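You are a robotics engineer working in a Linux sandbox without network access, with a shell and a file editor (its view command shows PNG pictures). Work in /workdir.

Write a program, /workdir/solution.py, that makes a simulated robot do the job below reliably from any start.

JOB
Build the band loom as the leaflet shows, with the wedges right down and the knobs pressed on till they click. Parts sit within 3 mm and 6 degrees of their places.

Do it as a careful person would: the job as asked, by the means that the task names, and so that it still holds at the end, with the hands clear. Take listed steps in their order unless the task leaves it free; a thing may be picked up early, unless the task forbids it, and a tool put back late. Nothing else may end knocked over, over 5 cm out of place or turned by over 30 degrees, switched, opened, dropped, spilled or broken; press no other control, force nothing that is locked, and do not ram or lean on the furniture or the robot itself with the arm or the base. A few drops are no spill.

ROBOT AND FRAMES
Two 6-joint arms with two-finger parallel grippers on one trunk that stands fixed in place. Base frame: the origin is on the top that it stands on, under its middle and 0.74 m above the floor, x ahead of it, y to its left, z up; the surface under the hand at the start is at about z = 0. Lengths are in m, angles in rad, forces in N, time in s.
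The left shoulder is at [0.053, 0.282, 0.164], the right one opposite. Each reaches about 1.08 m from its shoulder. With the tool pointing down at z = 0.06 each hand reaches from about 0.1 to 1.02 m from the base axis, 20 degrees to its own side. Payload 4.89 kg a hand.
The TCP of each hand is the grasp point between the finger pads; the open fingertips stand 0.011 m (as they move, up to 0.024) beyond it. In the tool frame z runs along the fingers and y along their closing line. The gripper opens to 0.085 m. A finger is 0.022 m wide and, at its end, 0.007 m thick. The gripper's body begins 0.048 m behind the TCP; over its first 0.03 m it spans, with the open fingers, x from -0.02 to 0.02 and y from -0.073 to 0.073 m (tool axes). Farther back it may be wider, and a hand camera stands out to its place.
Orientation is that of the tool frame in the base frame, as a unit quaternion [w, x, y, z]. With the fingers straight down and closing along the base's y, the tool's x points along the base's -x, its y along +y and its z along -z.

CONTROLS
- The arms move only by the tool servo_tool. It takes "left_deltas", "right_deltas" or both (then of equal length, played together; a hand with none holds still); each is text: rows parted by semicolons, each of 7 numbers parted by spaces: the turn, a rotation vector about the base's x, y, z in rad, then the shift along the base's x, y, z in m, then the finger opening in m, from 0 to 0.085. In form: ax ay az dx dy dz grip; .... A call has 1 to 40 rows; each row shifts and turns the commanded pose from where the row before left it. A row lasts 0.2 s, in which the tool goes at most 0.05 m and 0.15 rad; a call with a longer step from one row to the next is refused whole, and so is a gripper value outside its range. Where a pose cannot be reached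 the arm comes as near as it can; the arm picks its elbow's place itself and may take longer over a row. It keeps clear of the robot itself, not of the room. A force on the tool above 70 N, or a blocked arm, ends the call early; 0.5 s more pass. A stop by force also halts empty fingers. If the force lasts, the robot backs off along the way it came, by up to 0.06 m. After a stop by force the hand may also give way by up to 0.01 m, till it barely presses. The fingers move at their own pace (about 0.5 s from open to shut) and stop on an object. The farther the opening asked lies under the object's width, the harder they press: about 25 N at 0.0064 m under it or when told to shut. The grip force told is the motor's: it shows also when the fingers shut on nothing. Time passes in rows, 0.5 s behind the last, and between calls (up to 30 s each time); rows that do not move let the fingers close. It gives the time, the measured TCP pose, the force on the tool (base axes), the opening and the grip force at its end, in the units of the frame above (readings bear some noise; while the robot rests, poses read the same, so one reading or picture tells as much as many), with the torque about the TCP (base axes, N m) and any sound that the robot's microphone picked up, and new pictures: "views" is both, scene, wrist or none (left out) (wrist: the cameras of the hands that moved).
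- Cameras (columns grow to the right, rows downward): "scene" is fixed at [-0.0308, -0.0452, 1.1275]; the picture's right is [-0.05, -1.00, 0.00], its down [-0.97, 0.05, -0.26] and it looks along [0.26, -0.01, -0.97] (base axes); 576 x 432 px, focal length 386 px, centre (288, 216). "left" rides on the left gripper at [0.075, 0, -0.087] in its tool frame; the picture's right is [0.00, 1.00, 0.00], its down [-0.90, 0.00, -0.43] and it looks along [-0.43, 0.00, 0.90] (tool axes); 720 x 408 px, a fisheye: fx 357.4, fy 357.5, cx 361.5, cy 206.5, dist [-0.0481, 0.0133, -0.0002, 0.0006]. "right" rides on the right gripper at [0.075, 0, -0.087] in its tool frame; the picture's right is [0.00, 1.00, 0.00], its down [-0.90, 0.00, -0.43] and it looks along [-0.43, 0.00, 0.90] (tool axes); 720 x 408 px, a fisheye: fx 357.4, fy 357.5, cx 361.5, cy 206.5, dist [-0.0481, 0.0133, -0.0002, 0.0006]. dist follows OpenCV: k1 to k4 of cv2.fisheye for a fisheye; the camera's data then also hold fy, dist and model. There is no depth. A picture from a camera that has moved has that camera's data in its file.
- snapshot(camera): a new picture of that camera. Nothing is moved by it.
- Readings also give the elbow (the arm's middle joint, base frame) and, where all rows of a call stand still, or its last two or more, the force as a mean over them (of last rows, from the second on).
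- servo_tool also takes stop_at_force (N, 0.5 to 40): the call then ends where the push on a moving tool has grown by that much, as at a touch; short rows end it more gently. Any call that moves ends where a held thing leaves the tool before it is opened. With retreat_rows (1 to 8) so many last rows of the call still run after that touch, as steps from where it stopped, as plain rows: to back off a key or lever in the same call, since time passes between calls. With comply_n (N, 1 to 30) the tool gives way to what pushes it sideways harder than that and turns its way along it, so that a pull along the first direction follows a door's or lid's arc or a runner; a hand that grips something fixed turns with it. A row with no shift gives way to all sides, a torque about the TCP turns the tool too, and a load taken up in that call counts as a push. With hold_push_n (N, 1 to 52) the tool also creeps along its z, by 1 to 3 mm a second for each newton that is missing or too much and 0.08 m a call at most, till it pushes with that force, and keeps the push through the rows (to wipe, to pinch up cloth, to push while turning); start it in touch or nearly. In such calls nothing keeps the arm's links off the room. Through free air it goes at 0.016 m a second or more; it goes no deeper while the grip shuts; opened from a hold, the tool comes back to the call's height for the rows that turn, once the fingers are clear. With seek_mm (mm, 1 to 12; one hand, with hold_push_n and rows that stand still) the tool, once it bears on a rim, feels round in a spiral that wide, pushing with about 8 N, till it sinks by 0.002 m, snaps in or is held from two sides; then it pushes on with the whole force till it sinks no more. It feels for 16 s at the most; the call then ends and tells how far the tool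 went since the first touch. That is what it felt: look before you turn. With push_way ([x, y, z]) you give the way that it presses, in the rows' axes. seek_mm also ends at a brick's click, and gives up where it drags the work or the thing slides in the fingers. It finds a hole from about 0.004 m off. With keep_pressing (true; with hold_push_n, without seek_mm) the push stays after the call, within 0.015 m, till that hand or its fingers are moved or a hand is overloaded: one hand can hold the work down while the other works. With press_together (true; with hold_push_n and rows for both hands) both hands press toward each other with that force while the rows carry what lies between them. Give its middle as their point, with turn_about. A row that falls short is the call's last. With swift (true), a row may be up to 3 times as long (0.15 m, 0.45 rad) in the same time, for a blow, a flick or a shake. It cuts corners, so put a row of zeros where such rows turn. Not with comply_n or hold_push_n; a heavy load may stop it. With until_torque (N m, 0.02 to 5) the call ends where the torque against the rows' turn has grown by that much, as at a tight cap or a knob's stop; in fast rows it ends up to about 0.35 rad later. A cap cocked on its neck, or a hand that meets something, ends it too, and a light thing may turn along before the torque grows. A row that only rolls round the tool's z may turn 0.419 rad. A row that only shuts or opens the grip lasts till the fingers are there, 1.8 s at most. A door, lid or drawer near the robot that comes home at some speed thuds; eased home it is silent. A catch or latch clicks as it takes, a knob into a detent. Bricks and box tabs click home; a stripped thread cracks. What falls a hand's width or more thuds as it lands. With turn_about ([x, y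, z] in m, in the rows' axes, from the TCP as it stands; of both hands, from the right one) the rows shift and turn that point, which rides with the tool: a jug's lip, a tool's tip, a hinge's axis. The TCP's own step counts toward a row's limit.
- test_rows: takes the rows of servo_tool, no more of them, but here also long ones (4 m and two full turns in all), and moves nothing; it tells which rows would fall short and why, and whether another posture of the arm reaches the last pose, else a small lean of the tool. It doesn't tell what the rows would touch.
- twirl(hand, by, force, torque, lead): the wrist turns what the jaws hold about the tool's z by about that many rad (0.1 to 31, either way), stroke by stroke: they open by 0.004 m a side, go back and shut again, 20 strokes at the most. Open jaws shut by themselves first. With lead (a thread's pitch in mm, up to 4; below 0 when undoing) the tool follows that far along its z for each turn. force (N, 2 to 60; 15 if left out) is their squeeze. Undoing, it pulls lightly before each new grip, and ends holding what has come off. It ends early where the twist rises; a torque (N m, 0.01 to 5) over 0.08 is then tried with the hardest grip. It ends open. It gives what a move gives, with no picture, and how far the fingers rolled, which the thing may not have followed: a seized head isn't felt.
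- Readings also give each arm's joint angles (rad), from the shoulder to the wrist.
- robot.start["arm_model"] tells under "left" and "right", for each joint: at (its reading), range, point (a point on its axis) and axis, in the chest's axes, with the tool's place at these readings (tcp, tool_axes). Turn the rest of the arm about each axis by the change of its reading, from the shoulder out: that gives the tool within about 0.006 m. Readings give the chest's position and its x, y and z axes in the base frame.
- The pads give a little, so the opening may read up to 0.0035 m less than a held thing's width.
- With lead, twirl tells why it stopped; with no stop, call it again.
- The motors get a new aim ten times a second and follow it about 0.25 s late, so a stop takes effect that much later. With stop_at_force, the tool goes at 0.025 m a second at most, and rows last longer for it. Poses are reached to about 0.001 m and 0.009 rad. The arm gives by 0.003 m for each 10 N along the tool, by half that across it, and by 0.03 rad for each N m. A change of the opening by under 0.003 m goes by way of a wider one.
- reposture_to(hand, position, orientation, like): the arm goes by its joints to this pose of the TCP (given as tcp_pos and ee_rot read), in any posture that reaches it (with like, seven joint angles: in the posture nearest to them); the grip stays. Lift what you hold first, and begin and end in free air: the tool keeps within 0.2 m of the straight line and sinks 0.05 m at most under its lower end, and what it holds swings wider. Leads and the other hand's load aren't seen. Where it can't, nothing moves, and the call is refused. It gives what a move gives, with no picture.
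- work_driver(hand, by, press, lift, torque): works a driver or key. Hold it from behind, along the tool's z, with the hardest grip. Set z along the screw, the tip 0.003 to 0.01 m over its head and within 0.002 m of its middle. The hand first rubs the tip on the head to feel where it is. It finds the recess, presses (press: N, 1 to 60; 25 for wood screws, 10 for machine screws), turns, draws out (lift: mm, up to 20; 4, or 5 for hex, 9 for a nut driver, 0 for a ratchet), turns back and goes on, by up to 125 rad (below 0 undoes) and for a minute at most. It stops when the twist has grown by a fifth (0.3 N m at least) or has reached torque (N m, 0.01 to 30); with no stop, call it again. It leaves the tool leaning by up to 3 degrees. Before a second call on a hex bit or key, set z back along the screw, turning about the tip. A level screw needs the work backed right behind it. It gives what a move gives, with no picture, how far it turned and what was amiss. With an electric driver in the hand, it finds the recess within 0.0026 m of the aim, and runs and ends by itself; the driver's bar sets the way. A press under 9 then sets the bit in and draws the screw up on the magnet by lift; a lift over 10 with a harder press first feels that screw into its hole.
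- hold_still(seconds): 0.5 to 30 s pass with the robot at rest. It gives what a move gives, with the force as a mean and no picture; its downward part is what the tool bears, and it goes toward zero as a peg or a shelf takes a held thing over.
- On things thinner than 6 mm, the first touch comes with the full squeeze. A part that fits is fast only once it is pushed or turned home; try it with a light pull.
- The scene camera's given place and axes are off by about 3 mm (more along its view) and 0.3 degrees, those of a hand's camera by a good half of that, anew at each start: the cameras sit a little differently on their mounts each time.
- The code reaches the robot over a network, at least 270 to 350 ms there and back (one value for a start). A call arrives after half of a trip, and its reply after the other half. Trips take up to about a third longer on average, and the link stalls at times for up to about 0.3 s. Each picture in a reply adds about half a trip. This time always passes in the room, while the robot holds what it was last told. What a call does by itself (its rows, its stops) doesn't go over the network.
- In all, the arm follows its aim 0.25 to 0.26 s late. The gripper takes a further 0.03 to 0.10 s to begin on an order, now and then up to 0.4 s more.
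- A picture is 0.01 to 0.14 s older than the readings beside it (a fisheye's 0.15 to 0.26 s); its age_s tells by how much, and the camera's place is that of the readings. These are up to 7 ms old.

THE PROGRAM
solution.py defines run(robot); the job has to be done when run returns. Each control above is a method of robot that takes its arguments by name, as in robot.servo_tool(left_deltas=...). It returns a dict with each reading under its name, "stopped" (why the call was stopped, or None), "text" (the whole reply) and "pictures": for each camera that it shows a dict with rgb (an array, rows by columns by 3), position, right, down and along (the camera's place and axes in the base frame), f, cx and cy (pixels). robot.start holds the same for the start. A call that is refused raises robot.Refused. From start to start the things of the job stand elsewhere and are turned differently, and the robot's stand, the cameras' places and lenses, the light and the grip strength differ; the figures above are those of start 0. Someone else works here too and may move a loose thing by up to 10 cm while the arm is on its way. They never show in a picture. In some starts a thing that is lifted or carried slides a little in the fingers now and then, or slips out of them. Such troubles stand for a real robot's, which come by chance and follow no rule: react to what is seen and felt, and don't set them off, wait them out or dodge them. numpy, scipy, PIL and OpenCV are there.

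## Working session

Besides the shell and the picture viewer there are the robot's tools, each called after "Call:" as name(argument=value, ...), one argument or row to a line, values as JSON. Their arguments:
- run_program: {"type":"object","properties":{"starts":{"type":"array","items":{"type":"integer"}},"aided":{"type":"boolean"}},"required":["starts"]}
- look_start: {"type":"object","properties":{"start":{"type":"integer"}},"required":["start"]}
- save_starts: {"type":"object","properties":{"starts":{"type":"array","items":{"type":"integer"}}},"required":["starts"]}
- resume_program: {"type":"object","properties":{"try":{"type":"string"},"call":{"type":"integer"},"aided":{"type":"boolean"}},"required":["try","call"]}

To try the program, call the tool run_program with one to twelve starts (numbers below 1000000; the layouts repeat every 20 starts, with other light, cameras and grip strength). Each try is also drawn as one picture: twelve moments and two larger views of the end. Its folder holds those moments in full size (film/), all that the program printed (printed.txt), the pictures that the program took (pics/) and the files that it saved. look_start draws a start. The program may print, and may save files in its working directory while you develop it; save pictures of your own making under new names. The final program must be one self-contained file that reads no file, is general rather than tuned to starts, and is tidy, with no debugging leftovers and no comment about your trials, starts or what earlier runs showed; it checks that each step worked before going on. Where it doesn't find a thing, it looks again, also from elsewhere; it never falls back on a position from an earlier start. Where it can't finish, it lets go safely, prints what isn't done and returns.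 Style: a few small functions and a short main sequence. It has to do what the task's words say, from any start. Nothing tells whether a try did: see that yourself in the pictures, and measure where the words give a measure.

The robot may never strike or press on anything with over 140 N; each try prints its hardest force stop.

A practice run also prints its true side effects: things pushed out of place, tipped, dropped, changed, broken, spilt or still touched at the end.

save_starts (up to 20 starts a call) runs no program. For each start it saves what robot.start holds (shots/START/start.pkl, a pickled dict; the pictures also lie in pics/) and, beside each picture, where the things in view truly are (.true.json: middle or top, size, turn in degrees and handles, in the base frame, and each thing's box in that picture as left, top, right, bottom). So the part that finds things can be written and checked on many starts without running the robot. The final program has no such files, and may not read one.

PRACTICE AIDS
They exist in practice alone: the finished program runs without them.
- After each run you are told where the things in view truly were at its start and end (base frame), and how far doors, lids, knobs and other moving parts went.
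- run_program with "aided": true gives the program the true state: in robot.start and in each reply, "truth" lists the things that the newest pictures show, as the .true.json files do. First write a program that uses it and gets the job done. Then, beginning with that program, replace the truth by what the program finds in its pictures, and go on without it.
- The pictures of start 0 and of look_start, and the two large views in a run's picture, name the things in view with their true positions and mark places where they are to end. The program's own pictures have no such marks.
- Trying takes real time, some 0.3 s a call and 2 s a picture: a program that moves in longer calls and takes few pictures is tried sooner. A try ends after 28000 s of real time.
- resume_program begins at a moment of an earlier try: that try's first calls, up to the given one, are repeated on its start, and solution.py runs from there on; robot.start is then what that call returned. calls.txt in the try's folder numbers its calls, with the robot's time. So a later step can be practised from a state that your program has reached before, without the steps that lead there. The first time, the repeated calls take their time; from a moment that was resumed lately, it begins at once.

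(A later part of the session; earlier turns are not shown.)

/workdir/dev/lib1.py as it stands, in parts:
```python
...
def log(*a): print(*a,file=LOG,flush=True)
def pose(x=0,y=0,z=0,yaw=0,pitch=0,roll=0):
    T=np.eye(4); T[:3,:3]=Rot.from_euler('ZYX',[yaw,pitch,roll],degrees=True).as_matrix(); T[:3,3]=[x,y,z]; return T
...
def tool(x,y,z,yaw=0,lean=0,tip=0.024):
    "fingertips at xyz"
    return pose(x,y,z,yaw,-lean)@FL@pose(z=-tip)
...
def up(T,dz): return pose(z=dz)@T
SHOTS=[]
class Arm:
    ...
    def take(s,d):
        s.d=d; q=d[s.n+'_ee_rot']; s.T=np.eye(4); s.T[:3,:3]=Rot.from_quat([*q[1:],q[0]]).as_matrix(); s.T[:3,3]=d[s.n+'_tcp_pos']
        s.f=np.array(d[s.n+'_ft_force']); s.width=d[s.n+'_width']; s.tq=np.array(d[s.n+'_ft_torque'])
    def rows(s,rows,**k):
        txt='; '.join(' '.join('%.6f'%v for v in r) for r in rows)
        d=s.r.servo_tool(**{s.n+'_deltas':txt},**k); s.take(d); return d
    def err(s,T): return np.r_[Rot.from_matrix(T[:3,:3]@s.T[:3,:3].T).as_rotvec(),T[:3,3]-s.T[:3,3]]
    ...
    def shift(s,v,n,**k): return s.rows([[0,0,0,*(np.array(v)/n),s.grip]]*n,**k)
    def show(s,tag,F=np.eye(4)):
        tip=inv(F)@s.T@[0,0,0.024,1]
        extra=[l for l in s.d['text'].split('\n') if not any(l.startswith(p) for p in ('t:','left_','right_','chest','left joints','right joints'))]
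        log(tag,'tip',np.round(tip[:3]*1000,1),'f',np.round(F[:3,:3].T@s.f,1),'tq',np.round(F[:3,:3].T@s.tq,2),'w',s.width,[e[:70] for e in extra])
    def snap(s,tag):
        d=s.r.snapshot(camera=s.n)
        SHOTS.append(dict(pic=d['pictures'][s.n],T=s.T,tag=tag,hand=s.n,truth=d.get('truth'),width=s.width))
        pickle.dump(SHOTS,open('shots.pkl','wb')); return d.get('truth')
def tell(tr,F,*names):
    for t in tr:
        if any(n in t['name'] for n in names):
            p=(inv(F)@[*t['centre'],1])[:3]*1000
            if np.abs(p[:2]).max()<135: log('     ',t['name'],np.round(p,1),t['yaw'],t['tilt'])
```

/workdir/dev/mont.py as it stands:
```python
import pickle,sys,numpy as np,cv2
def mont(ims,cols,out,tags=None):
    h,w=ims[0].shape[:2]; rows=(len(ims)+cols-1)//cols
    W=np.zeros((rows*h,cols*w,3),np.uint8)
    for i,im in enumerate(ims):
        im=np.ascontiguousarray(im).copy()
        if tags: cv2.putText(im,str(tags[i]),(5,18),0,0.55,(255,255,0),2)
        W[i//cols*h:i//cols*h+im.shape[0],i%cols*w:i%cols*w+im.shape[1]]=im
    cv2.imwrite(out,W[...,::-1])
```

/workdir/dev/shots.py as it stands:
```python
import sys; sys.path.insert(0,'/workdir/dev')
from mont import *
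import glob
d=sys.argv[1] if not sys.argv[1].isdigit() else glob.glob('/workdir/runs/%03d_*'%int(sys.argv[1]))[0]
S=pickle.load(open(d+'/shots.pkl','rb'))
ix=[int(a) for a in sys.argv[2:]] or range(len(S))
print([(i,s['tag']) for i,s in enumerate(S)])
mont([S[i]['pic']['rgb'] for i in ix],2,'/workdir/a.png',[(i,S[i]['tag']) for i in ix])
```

```bash
cd /workdir; d=$(ls -d runs/* | tail -1); grep -v '^\[\]' $d/log.txt | grep -v "knob \[-97" | sed 's/ tq \[[^]]*\]//' | cut -c1-200; tail -1 $d/calls.txt; python3 dev/shots.py $d 1 2 3 9
```

```text
   go right ['1.2/6', '1.0/5'] [-1.4  1.4  2.8 -0.2 -0.4  0.5] None
knob grip tip [0.2 0.4 2.6] f [-0.7  0.5  0. ] w 0.0398 []
   go right ['1.2/5'] [-2.  -2.   6.   0.   0.6  0.3] None
   go right ['0.9/5', '0.6/6', '0.3/7'] [ 4.1 -0.5  4.8 -0.5  0.1  0. ] None
knob grip tip [-8.4 -0.1  8.5] f [-0.5 -0.1  0.2] w 0.0392 []
   go left ['1.4/3', '0.8/3'] [ 2.  -0.2 -2.4  0.3 -0.1 -0.6] None
back tip [-94.2  92.4  43.2] f [-1.2  0.5  0.4] w 0.0 []
   go right ['7.7/2', '7.6/4', '7.6/4'] [ 1.  -3.5 -1.1 -0.4 -0.1 -7.6] None
press tip [112.3  93.2  50.9] f [ 6.1 -0.4  0.9] w 0.0392 []
    left tip [-95.6  91.6  43.4] f [-6.3 -0.4  0.5] w 0.0 []
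[("right joints allow a turn about the tool's z of", [4.712, -1.222])]
      loom beam [10.8  0.1 52. ] -12.0 90
      beam knob [111.8   1.4  59. ] -14.0 90
press tip [110.9  92.7  51.2] f [9.6 0.  0.4] w 0.0392 []
    left tip [-96.8  91.5  43.4] f [-9.2  0.5 -0.1] w 0.0 []
[("right joints allow a turn about the tool's z of", [4.712, -1.222])]
press tip [109.4  93.1  51. ] f [14.9  0.2  0.4] w 0.0392 []
    left tip [-98.1  91.8  43.2] f [-13.5  -0.2   1.7] w 0.0 []
[("right joints allow a turn about the tool's z of", [4.712, -1.222])]
press tip [107.8  92.8  51.6] f [16.9 -0.2  1. ] w 0.0392 []
    left tip [-98.7  91.9  43.3] f [-16.6   0.1   1.8] w 0.0 []
[("right joints allow a turn about the tool's z of", [4.712, -1.222])]
      loom beam [ 7.6  0.4 52. ] -12.0 90
      beam knob [107.9   0.6  59. ] -40.0 85
press tip [105.6  93.1  52.2] f [16.6 -0.3  1.2] w 0.0392 []
    left tip [-99.4  91.9  43.4] f [-16.9   0.    1.7] w 0.0 []
[("right joints allow a turn about the tool's z of", [4.712, -1.222])]
press tip [103.6  92.8  52. ] f [17.8 -0.4  3.6] w 0.0392 []
    left tip [-99.4  91.9  43.4] f [-17.5   0.2   1.1] w 0.0 []
[("right joints allow a turn about the tool's z of", [4.712, -1.222])]
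press tip [100.9  92.4  51.7] f [17.   0.3  0.6] w 0.0392 []
    left tip [-99.4  91.9  43.4] f [-18.    0.2   2.2] w 0.0 []
[("right joints allow a turn about the tool's z of", [4.712, -1.396])]
      loom beam [ 6.7  0.2 52. ] -12.0 90
      beam knob [103.7   0.7  61. ] -80.0 59
press tip [99.3 92.4 51.3] f [17.9  0.3  3.4] w 0.0392 []
    left tip [-99.4  91.9  43.4] f [-17.2  -0.2   1.7] w 0.0 []
[("right joints allow a turn about the tool's z of", [4.712, -1.396])]
press tip [97.3 92.1 51.2] f [19.3 -0.5 -0.1] w 0.0392 []
    left tip [-99.8  91.9  43.4] f [-18.6  -0.3   1.4] w 0.0 []
[("right joints allow a turn about the tool's z of", [4.712, -1.396])]
press tip [95.7 92.1 51.8] f [19.2  0.4  0.4] w 0.0392 []
    left tip [-100.    92.    43.4] f [-19.    0.4   2. ] w 0.0 []
[("right joints allow a turn about the tool's z of", [4.712, -1.396])]
      loom beam [ 5.7 -0.  52. ] -12.0 90
      beam knob [99.8 -0.1 62. ] -86.0 39
press tip [94.1 92.1 52.1] f [23.   1.1  3.9] w 0.0392 []
    left tip [-100.1   91.9   43.3] f [-20.1   0.1   1.6] w 0.0 []
[("right joints allow a turn about the tool's z of", [4.538, -1.396])]
press tip [90.9 92.4 52.2] f [19.5 -0.3  4.9] w 0.0392 []
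    left tip [-99.6  91.8  43.3] f [-18.3  -0.4   1.8] w 0.0 []
[("right joints allow a turn about the tool's z of", [4.538, -1.396])]
press tip [89.4 92.3 52.5] f [22.1  1.1  6.2] w 0.0392 []
    left tip [-100.1   91.9   43.3] f [-18.8   0.1   0.8] w 0.0 []
[("right joints allow a turn about the tool's z of", [4.538, -1.396])]
      loom beam [ 5.7 -0.  52. ] -12.0 90
      beam knob [98.7  0.6 64. ] -88.0 32
press tip [86.9 92.4 52.6] f [22.2 -0.5  7.3] w 0.0392 []
    left tip [-100.1   91.9   43.3] f [-19.6   0.2   0.8] w 0.0 []
[("right joints allow a turn about the tool's z of", [4.538, -1.396])]
press tip [84.4 92.1 52.9] f [23.3 -0.3  9.1] w 0.0392 []
    left tip [-100.    91.9   43.2] f [-18.5  -0.2   2.2] w 0.0 []
[("right joints allow a turn about the tool's z of", [4.538, -1.396])]
press tip [82.3 91.9 52.8] f [21.6  1.1  7.6] w 0.0392 []
    left tip [-99.6  91.8  43.2] f [-18.4   1.    1.6] w 0.0 []
[("right joints allow a turn about the tool's z of", [4.538, -1.396])]
      loom beam [ 6.7  0.2 53. ] -12.0 90
      beam knob [95.7  0.  66. ] -88.0 19
back tip [84.1 91.7 52.1] f [12.9  0.   3.2] w 0.0392 []
    left tip [-97.8  91.5  43.2] f [-12.4   0.7   1. ] w 0.0 []
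      loom beam [ 7.9 -0.6 52. ] -12.0 90
      beam knob [97.9 -0.5 65. ] -88.0 19
back tip [86.4 91.8 51.7] f [5.  0.3 0.4] w 0.0392 []
    left tip [-95.6  91.6  43.3] f [-6.4 -0.1 -0.7] w 0.0 []
      loom beam [ 9.8 -0.2 52. ] -12.0 90
      beam knob [1.008e+02 1.000e-01 6.500e+01] -88.0 19
back tip [89.3 91.4 50.7] f [-0.1 -0.1  0.3] w 0.0392 []
    left tip [-94.   91.3  43. ] f [-1.6  1.5 -0.4] w 0.0 []
      loom beam [12.  -0.7 52. ] -12.0 90
      beam knob [103.   -0.5  64. ] -88.0 20
back tip [93.  91.6 50.9] f [0.7 0.6 0.1] w 0.0392 []
    left tip [-94.1  91.3  43. ] f [-0.7  0.6  0. ] w 0.0 []
      loom beam [12.  -0.7 52. ] -12.0 90
      beam knob [107.1  -0.6  64. ] -88.0 20
pull tip [96.1 91.9 51. ] f [ 0.8  0.7 -0.2] w 0.0392 []
    left tip [-94.   91.3  43. ] f [-0.7 -0.7 -0.2] w 0.0 []
      loom beam [12.  -0.7 52. ] -12.0 90
      beam knob [110.   0.  64.] -88.0 20
pull tip [99.3 92.4 51.1] f [ 0.8  0.2 -0.1] w 0.0392 []
    left tip [-94.   91.3  43. ] f [-1.5  0.4  0. ] w 0.0 []
      loom beam [12.  -0.7 52. ] -12.0 90
      beam knob [113.9   0.9  64. ] -88.0 20
pull tip [102.2  92.   51.8] f [-0.2 -0.8 -0.4] w 0.0392 []
    left tip [-94.   91.3  43. ] f [-0.9 -0.3 -0.5] w 0.0 []
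      loom beam [12.  -0.7 52. ] -12.0 90
      beam knob [116.1   0.3  65. ] -88.0 20
235 300.0 s snapshot
[(0, 'knob over'), (1, 'knob held'), (2, 'above stub'), (3, 'at stub'), (4, 'pressed'), (5, 'pressed'), (6, 'pressed'), (7, 'pressed'), (8, 'pressed'), (9, 'pressed'), (10, 'pressed'), (11, 'pressed'), (12, 'pressed'), (13, 'pressed'), (14, 'pressed'), (15, 'pressed'), (16, 'pressed')]
```

View /workdir/a.png

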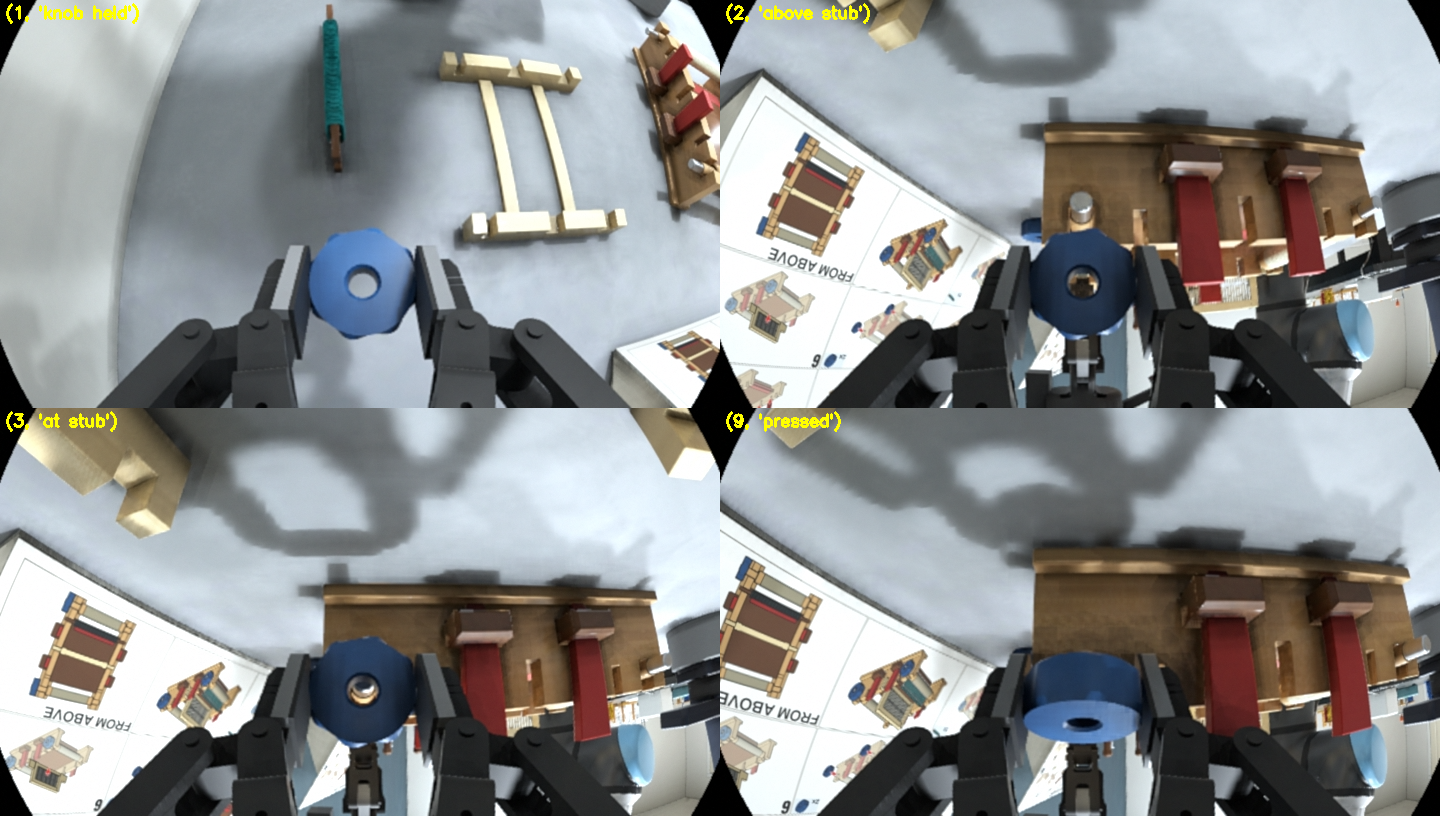

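```bash
cd /workdir; grep -n snapshot runs/009_start0/calls.txt | sed -n '/^1[6-9]/p' | head -8; cat > solution.py <<'E'
import sys,os; sys.path.insert(0,'/workdir/dev')
from lib1 import *
def run(robot):
    r=Arm(robot,'right'); l=Arm(robot,'left')
    log(robot.start['text'])
    log(robot.test_rows(right_deltas='0 0 0 0 0 -0.01 0')['text'])
    log(robot.test_rows(right_deltas='0 0 0 0 0 -0.05 0')['text'])
    log(robot.test_rows(right_deltas='0 0 0 0.2 -0.2 -0.03 0')['text'])
    r.rows([[0,0,0,0,0,-0.003,0]]); log(r.d['text'])
    robot.snapshot(camera='scene')
E
```

```text
17:17 19.2 s snapshot
161:161 214.8 s snapshot
178:178 240.7 s snapshot
185:185 247.9 s snapshot
194:194 262.4 s snapshot
199:199 266.8 s snapshot
```

Call:
resume_program(
  try="runs/009_start0",
  call=198,
)

```text
start 0: the program ran to its end; ended at 269 s after 5 calls; force stops 0; side effects: loom wheel2 is still touched; loom beam1 is still touched; picture: runs/010_start0/film.png
truly, at the start (base frame, m): loom base middle [0.29, -0.06, 0.016], turned -102.0 degrees; loom side middle [0.296, 0.104, 0.033], turned -99.0 degrees; loom side middle [0.335, -0.229, 0.033], turned -88.0 degrees; loom wedge middle [0.159, 0.182, 0.045], turned -83.0 degrees; loom wedge middle [0.208, 0.188, 0.045], turned -83.0 degrees; loom wedge middle [0.258, 0.194, 0.045], turned -83.0 degrees; loom wedge middle [0.308, 0.2, 0.045], turned -83.0 degrees; heddle middle [0.225, 0.26, 0.05], turned 7.0 degrees; loom beam middle [0.318, -0.287, 0.02], turned -89.0 degrees; loom beam middle [0.319, -0.342, 0.02], turned -89.0 degrees; stick shuttle middle [0.269, -0.504, 0.014], turned 4.0 degrees; beam knob middle [0.441, 0.007, 0.008], turned -9.0 degrees; beam knob middle [0.463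, -0.137, 0.008], turned -81.0 degrees; loom leaflet middle [0.599, -0.07, 0.133], turned -90.0 degrees; beam holder middle [0.327, -0.339, 0.013], turned -89.0 degrees; yarn peg middle [0.43, 0.38, 0.058], turned -90.0 degrees
truly, at the end (base frame, m): loom base middle [0.289, -0.06, 0.016], turned -102.0 degrees; loom side middle [0.305, 0.011, 0.033], turned -102.0 degrees; loom side middle [0.274, -0.132, 0.033], turned -103.0 degrees; loom wedge middle [0.238, -0.136, 0.049], turned -102.0 degrees; loom wedge middle [0.304, -0.15, 0.049], turned -103.0 degrees; loom wedge middle [0.274, 0.029, 0.049], turned -102.0 degrees; loom wedge middle [0.34, 0.015, 0.049], turned -102.0 degrees; heddle middle [0.225, 0.261, 0.05], turned 7.0 degrees; loom beam middle [0.376, -0.091, 0.052], turned -12.0 degrees; loom beam middle [0.198, -0.049, 0.052], turned -12.0 degrees; stick shuttle middle [0.269, -0.504, 0.014], turned 4.0 degrees; beam knob middle [0.441, 0.007, 0.008], turned -9.0 degrees; beam knob middle [0.354, -0.197, 0.059], turned -12.0 degrees; beam holder middle [0.327, -0.339, 0.013], turned -89.0 degrees; loom leaflet middle [0.599, -0.07, 0.133], turned -90.0 degrees; wedge holder middle [0.229, 0.228, 0.014], turned -83.0 degrees
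```

```bash
cd /workdir; d=$(ls -d runs/* | tail -1); grep -v '^left_\|chest' $d/log.txt | cut -c1-300; ls $d/film
```

```text
t: 266.2
right_tcp_pos: [0.3504, -0.2137, 0.0678]
right_ee_rot: [0.297, -0.576, 0.722, 0.242]
right_ft_force: [0.6, -0.1, 0.0]
right_ft_torque: [-0.02, 0.01, 0.03]
right_width: 0.0392
right_gripper_force: 24.7
right_joint angles: [-0.396, -0.257, 0.0, 2.773, 2.337, 0.801, -1.817]
right_elbow: [-0.035, -0.3732, 0.5742]
right hand out of reach, approached as far as the arm can: row 1 (row 1: the arm would meet the robot's body; short by 0.006 m and 0.0 rad)
right joints allow a turn about the tool's z of: [4.887, -1.222]
right hand would fall short: row 1 (row 1: the arm would meet the robot's body; short by 0.01 m and 0.0 rad; no clear posture reaches the last pose from here; it does with the tool turned by [-0.035, -0.175, -0.192] rad about the base axes)
right hand would fall short: row 1 (row 1: the arm would meet the robot's body; short by 0.05 m and 0.0 rad; no clear posture reaches the last pose from here; it does with the tool turned by [-0.035, -0.175, -0.192] rad about the base axes)
every row is in reach
t: 268.0
right_tcp_pos: [0.3504, -0.2139, 0.0667]
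right_ee_rot: [0.296, -0.576, 0.722, 0.242]
right_ft_force: [-0.7, -1.0, -0.2]
right_ft_torque: [0.01, 0.01, -0.02]
right_width: 0.0392
right_gripper_force: 24.2
right_joint angles: [-0.396, -0.25, 0.0, 2.775, 2.342, 0.801, -1.819]
right_elbow: [-0.0362, -0.371, 0.5768]
right joints allow a turn about the tool's z of: [4.887, -1.222]
00_219s.png
01_219s.png
02_234s.png
03_234s.png
04_247s.png
05_247s.png
06_261s.png
07_261s.png
08_268s.png
09_268s.png
10_269s.png
11_269s.png
```

```bash
cd /workdir; grep -n snapshot runs/008_start0/calls.txt | sed -n '/^[12][0-9][0-9]/p' | tail -8; cat > solution.py <<'E'
import sys,os; sys.path.insert(0,'/workdir/dev')
from lib1 import *
def run(robot):
    r=Arm(robot,'right'); l=Arm(robot,'left'); r.grip=0; l.grip=0
    B=pose(0.2893,-0.06,0,-102.2)
    seen=set()
    for i in range(14):
        r.shift(-B[:3,0]*(0.012 if i==0 else 0.002),2); r.show('press',B)
        for ln in r.d['text'].split('\n'):
            k=ln.split(':')[0]
            if k not in seen and i>0: log('NEW',ln)
            seen.add(k)
        tell(r.snap('pressed'),B@pose(0.05,0.092),'beam')
    r.shift(B[:3,0]*0.016,4); r.show('back',B); tell(r.snap('pressed'),B@pose(0.05,0.092),'beam')
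E
```

```text
178:178 240.9 s snapshot
185:185 247.9 s snapshot
191:191 257.5 s snapshot
195:195 264.5 s snapshot
200:200 269.0 s snapshot
201:201 269.4 s snapshot
218:218 288.9 s snapshot
221:221 291.7 s snapshot
```

Call:
resume_program(
  try="runs/008_start0",
  call=199,
  aided=true,
)

```text
start 0: the program ran to its end; ended at 291 s after 30 calls; force stops 0; side effects: loom wheel2 is still touched; picture: runs/011_start0/film.png
truly, at the start (base frame, m): loom base middle [0.29, -0.06, 0.016], turned -102.0 degrees; loom side middle [0.296, 0.104, 0.033], turned -99.0 degrees; loom side middle [0.335, -0.229, 0.033], turned -88.0 degrees; loom wedge middle [0.159, 0.182, 0.045], turned -83.0 degrees; loom wedge middle [0.208, 0.188, 0.045], turned -83.0 degrees; loom wedge middle [0.258, 0.194, 0.045], turned -83.0 degrees; loom wedge middle [0.308, 0.2, 0.045], turned -83.0 degrees; heddle middle [0.225, 0.26, 0.05], turned 7.0 degrees; loom beam middle [0.318, -0.287, 0.02], turned -89.0 degrees; loom beam middle [0.319, -0.342, 0.02], turned -89.0 degrees; stick shuttle middle [0.269, -0.504, 0.014], turned 4.0 degrees; beam knob middle [0.441, 0.007, 0.008], turned -9.0 degrees; beam knob middle [0.463, -0.137, 0.008], turned -81.0 degrees; loom leaflet middle [0.599, -0.07, 0.133], turned -90.0 degrees; beam holder middle [0.327, -0.339, 0.013], turned -89.0 degrees; yarn peg middle [0.43, 0.38, 0.058], turned -90.0 degrees
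truly, at the end (base frame, m): loom base middle [0.289, -0.064, 0.016], turned -103.0 degrees; loom side middle [0.305, 0.008, 0.033], turned -103.0 degrees; loom side middle [0.273, -0.135, 0.033], turned -104.0 degrees; loom wedge middle [0.237, -0.138, 0.049], turned -103.0 degrees; loom wedge middle [0.302, -0.154, 0.049], turned -104.0 degrees; loom wedge middle [0.275, 0.026, 0.049], turned -103.0 degrees; loom wedge middle [0.34, 0.011, 0.049], turned -103.0 degrees; heddle middle [0.225, 0.261, 0.05], turned 7.0 degrees; loom beam middle [0.376, -0.097, 0.053], turned -12.0 degrees; loom beam middle [0.197, -0.051, 0.052], turned -13.0 degrees; stick shuttle middle [0.269, -0.504, 0.014], turned 4.0 degrees; beam knob middle [0.441, 0.007, 0.008], turned -9.0 degrees; beam knob middle [0.358, -0.18, 0.053], turned -12.0 degrees; beam holder middle [0.327, -0.339, 0.013], turned -89.0 degrees; loom leaflet middle [0.599, -0.07, 0.133], turned -90.0 degrees; wedge holder middle [0.229, 0.228, 0.014], turned -83.0 degrees
```

```bash
cd /workdir; d=$(ls -d runs/* | tail -1); cat $d/log.txt | sed 's/ tq \[[^]]*\]//' | cut -c1-300
```

```text
press tip [108.9  92.1  59.1] f [ 1.  -0.5 -0.4] w 0.0392 []
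      loom beam [-37.   -0.5  52. ] -12.0 90
      beam knob [58.1 -0.4 53. ] -13.0 90
press tip [106.9  92.2  59.1] f [ 1.3 -0.  -0.3] w 0.0392 []
      loom beam [-37.   -0.5  52. ] -12.0 90
      beam knob [56.9  0.4 53. ] -13.0 90
press tip [104.9  92.7  58.8] f [-0.2  0.2  0.1] w 0.0392 []
      loom beam [-37.3   0.5  52. ] -12.0 90
      beam knob [54.7  0.9 53. ] -13.0 90
press tip [103.1  92.4  58.6] f [-0.6  0.4 -0.6] w 0.0392 []
      loom beam [-37.3   0.5  52. ] -12.0 90
      beam knob [52.8  0.5 53. ] -13.0 90
press tip [100.5  92.5  58.8] f [-0.6  0.2  0.6] w 0.0392 []
      loom beam [-37.3   0.5  52. ] -12.0 90
      beam knob [49.8 -0.1 53. ] -13.0 90
press tip [99.  92.2 58.7] f [ 1.5  0.1 -0.6] w 0.0392 []
      loom beam [-37.3   0.5  52. ] -12.0 90
      beam knob [48.9 -0.3 53. ] -14.0 90
press tip [97.3 92.1 58.9] f [ 3.9  0.3 -0.3] w 0.0392 ['heard: snap']
NEW heard: snap
      loom beam [-38.   -0.7  52. ] -12.0 90
      beam knob [46.7  0.2 53. ] -14.0 90
press tip [96.6 92.  59.1] f [6.7 0.2 0.3] w 0.0392 []
      loom beam [-39.   -0.9  52. ] -12.0 90
      beam knob [45.7  0.  53. ] -14.0 90
press tip [95.2 92.5 59.1] f [10.4 -0.2 -1.4] w 0.0392 []
      loom beam [-40.2  -0.2  52. ] -12.0 90
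      beam knob [44.7 -0.2 53. ] -14.0 90
press tip [94.2 92.1 59. ] f [13.6 -0.1 -0.3] w 0.0392 []
      loom beam [-41.2  -0.4  53. ] -12.0 90
      beam knob [43.8 -0.4 53. ] -15.0 90
press tip [93.3 93.  59.5] f [17.3 -0.6 -0.3] w 0.0392 []
      loom beam [-42.4   0.4  53. ] -12.0 90
      beam knob [42.6  0.3 53. ] -15.0 89
press tip [91.9 92.3 59.6] f [19.7  0.1 -0.5] w 0.0392 []
      loom beam [-43.3   0.2  53. ] -12.0 89
      beam knob [41.6  0.1 54. ] -16.0 89
press tip [88.9 92.3 59.2] f [19.7 -0.2  0.5] w 0.0392 []
      loom beam [-42.4   0.4  52. ] -12.0 90
      beam knob [42.6  0.3 53. ] -15.0 90
press tip [87.4 92.2 59.4] f [19.  -0.5 -0.7] w 0.0392 []
      loom beam [-43.3   0.2  52. ] -12.0 90
      beam knob [41.6  0.1 53. ] -15.0 90
back tip [97.6 92.1 59.4] f [-2.2 -0.5  0.4] w 0.0392 []
      loom beam [-32.2   0.6  53. ] -12.0 90
      beam knob [51.8  0.3 53. ] -12.0 90
```

```bash
cd /workdir
cat > solution.py <<'E'
import sys,os; sys.path.insert(0,'/workdir/dev')
from lib1 import *
def run(robot):
    r=Arm(robot,'right'); l=Arm(robot,'left'); r.grip=0; l.grip=0
    B=pose(0.2893,-0.06,0,-102.2)
    l.shift(B[:3,0]*-0.02,2); l.shift([0,0,0.1],3); r.take(l.d)
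    for i in range(12):
        r.rows([[0,0,0,*(-B[:3,0]*(0.009 if i==0 else 0.0006)),0]]*2+[[0]*7]*2); r.show('press',B)
        tell(r.snap('pressed'),B@pose(0.05,0.092),'beam')
    r.shift(B[:3,0]*0.008,4); r.show('back',B); tell(r.snap('pressed'),B@pose(0.05,0.092),'beam')
E
```

```text
(no output)
```

Call:
resume_program(
  try="runs/008_start0",
  call=199,
  aided=true,
)

```text
start 0: the program ran to its end; ended at 296 s after 28 calls; force stops 0; side effects: loom wheel2 is still touched; picture: runs/012_start0/film.png
truly, at the start (base frame, m): loom base middle [0.29, -0.06, 0.016], turned -102.0 degrees; loom side middle [0.296, 0.104, 0.033], turned -99.0 degrees; loom side middle [0.335, -0.229, 0.033], turned -88.0 degrees; loom wedge middle [0.159, 0.182, 0.045], turned -83.0 degrees; loom wedge middle [0.208, 0.188, 0.045], turned -83.0 degrees; loom wedge middle [0.258, 0.194, 0.045], turned -83.0 degrees; loom wedge middle [0.308, 0.2, 0.045], turned -83.0 degrees; heddle middle [0.225, 0.26, 0.05], turned 7.0 degrees; loom beam middle [0.318, -0.287, 0.02], turned -89.0 degrees; loom beam middle [0.319, -0.342, 0.02], turned -89.0 degrees; stick shuttle middle [0.269, -0.504, 0.014], turned 4.0 degrees; beam knob middle [0.441, 0.007, 0.008], turned -9.0 degrees; beam knob middle [0.463, -0.137, 0.008], turned -81.0 degrees; loom leaflet middle [0.599, -0.07, 0.133], turned -90.0 degrees; beam holder middle [0.327, -0.339, 0.013], turned -89.0 degrees; yarn peg middle [0.43, 0.38, 0.058], turned -90.0 degrees
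truly, at the end (base frame, m): loom base middle [0.29, -0.059, 0.016], turned -102.0 degrees; loom side middle [0.305, 0.012, 0.033], turned -101.0 degrees; loom side middle [0.274, -0.131, 0.033], turned -102.0 degrees; loom wedge middle [0.239, -0.135, 0.049], turned -102.0 degrees; loom wedge middle [0.305, -0.149, 0.049], turned -102.0 degrees; loom wedge middle [0.274, 0.03, 0.049], turned -101.0 degrees; loom wedge middle [0.34, 0.017, 0.049], turned -101.0 degrees; heddle middle [0.225, 0.261, 0.05], turned 7.0 degrees; loom beam middle [0.378, -0.084, 0.052], turned -12.0 degrees; loom beam middle [0.198, -0.049, 0.052], turned -12.0 degrees; stick shuttle middle [0.269, -0.504, 0.014], turned 4.0 degrees; beam knob middle [0.441, 0.007, 0.008], turned -9.0 degrees; beam knob middle [0.358, -0.174, 0.053], turned -14.0 degrees; beam holder middle [0.327, -0.339, 0.013], turned -89.0 degrees; loom leaflet middle [0.599, -0.07, 0.133], turned -90.0 degrees; wedge holder middle [0.229, 0.228, 0.014], turned -83.0 degrees
```

```bash
cd /workdir; d=$(ls -d runs/* | tail -1); cat $d/log.txt | sed 's/ tq \[[^]]*\]//' | cut -c1-300 | paste - - - | sed 's/  */ /g'
```

```text
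press tip [102.8 92.1 59.1] f [-1.5 -0.5 -0.3] w 0.0392 []	 loom beam [-43.3 0.2 52. ] -12.0 90	 beam knob [52.8 0.5 53. ] -13.0 90
press tip [102. 92.1 58.8] f [ 0. 0.7 -0.8] w 0.0392 []	 loom beam [-43.3 0.2 52. ] -12.0 90	 beam knob [51.8 0.3 53. ] -13.0 90
press tip [100.1 92.4 58.6] f [-0.6 0.2 0.4] w 0.0392 []	 loom beam [-43.3 0.2 52. ] -12.0 90	 beam knob [49.8 -0.1 53. ] -13.0 90
press tip [99.2 92.2 58.6] f [ 0.1 0.2 -0.4] w 0.0392 []	 loom beam [-43.3 0.2 52. ] -12.0 90	 beam knob [48.9 -0.3 53. ] -13.0 90
press tip [98.3 92. 59.4] f [ 0.3 0.3 -0.1] w 0.0392 []	 loom beam [-43.3 0.2 52. ] -12.0 90	 beam knob [47.9 -0.5 53. ] -13.0 90
press tip [97.2 91.8 59. ] f [-0.2 -0.2 0.1] w 0.0392 []	 loom beam [-43.3 0.2 52. ] -12.0 90	 beam knob [46.9 -0.8 53. ] -13.0 90
press tip [95.6 91.6 59. ] f [-0.3 1. -0.4] w 0.0392 []	 loom beam [-43.3 0.2 52. ] -12.0 90	 beam knob [44.7 -0.2 53. ] -14.0 90
press tip [94.7 91.4 58.9] f [-1. -0.1 -0.9] w 0.0392 []	 loom beam [-43.3 0.2 52. ] -12.0 90	 beam knob [43.8 -0.4 53. ] -14.0 90
press tip [93.7 91.1 58.9] f [-0.4 -0.2 -0.2] w 0.0392 []	 loom beam [-43.3 0.2 52. ] -12.0 90	 beam knob [42.8 -0.6 53. ] -14.0 90
press tip [92.8 92.1 58.9] f [ 0.8 0.2 -1.1] w 0.0392 []	 loom beam [-43.3 0.2 52. ] -12.0 90	 beam knob [42.6 0.3 53. ] -14.0 90
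press tip [91.1 91.8 58.7] f [1.5 0.9 0. ] w 0.0392 []	 loom beam [-45.3 -0.2 52. ] -12.0 90	 beam knob [40.6 -0.1 53. ] -14.0 90
press tip [90.3 91.6 58.6] f [1.7 0.1 0.6] w 0.0392 []	 loom beam [-46.3 -0.4 52. ] -12.0 90	 beam knob [39.6 -0.3 52. ] -14.0 90
back tip [97.5 91.7 59.1] f [-0.1 0.3 -0.9] w 0.0392 []	 loom beam [-45.3 -0.2 52. ] -12.0 90	 beam knob [46.9 -0.8 53. ] -14.0 90
```

```bash
cd /workdir
cat > solution.py <<'E'
import sys,os; sys.path.insert(0,'/workdir/dev')
from lib1 import *
def both(robot,l,r,TL,TR):
    el,er=l.err(TL),r.err(TR)
    n=int(max(1,*[np.ceil(max(np.linalg.norm(e[3:])/0.045,np.linalg.norm(e[:3])/0.14)) for e in (el,er)]))
    txt=lambda e:'; '.join([' '.join('%.6f'%v for v in [*(e/n),0.085])]*n+['0 0 0 0 0 0 0.085'])
    d=robot.servo_tool(left_deltas=txt(el),right_deltas=txt(er)); l.take(d); r.take(d)
    log(np.round(l.err(TL)*1000),np.round(r.err(TR)*1000),d['stopped'])
def run(robot):
    r=Arm(robot,'right'); l=Arm(robot,'left')
    both(robot,l,r,up(l.T,0.40-l.T[2,3]),up(r.T,0.40-r.T[2,3]))
    both(robot,l,r,tool(0.42,0.40,0.36,0,-20),tool(0.42,-0.40,0.36,0,-20)); l.snap('a'); r.snap('a')
    both(robot,l,r,tool(0.31,0.20,0.36,0,-5),tool(0.31,-0.20,0.36,0,-5)); l.snap('b'); r.snap('b')
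    both(robot,l,r,tool(0.42,0.40,0.36,0,-20),tool(0.44,0.0,0.36,0,-25)); r.snap('c')
    for s in SHOTS: s['truth']=s['truth']
E
```

```text
(no output)
```

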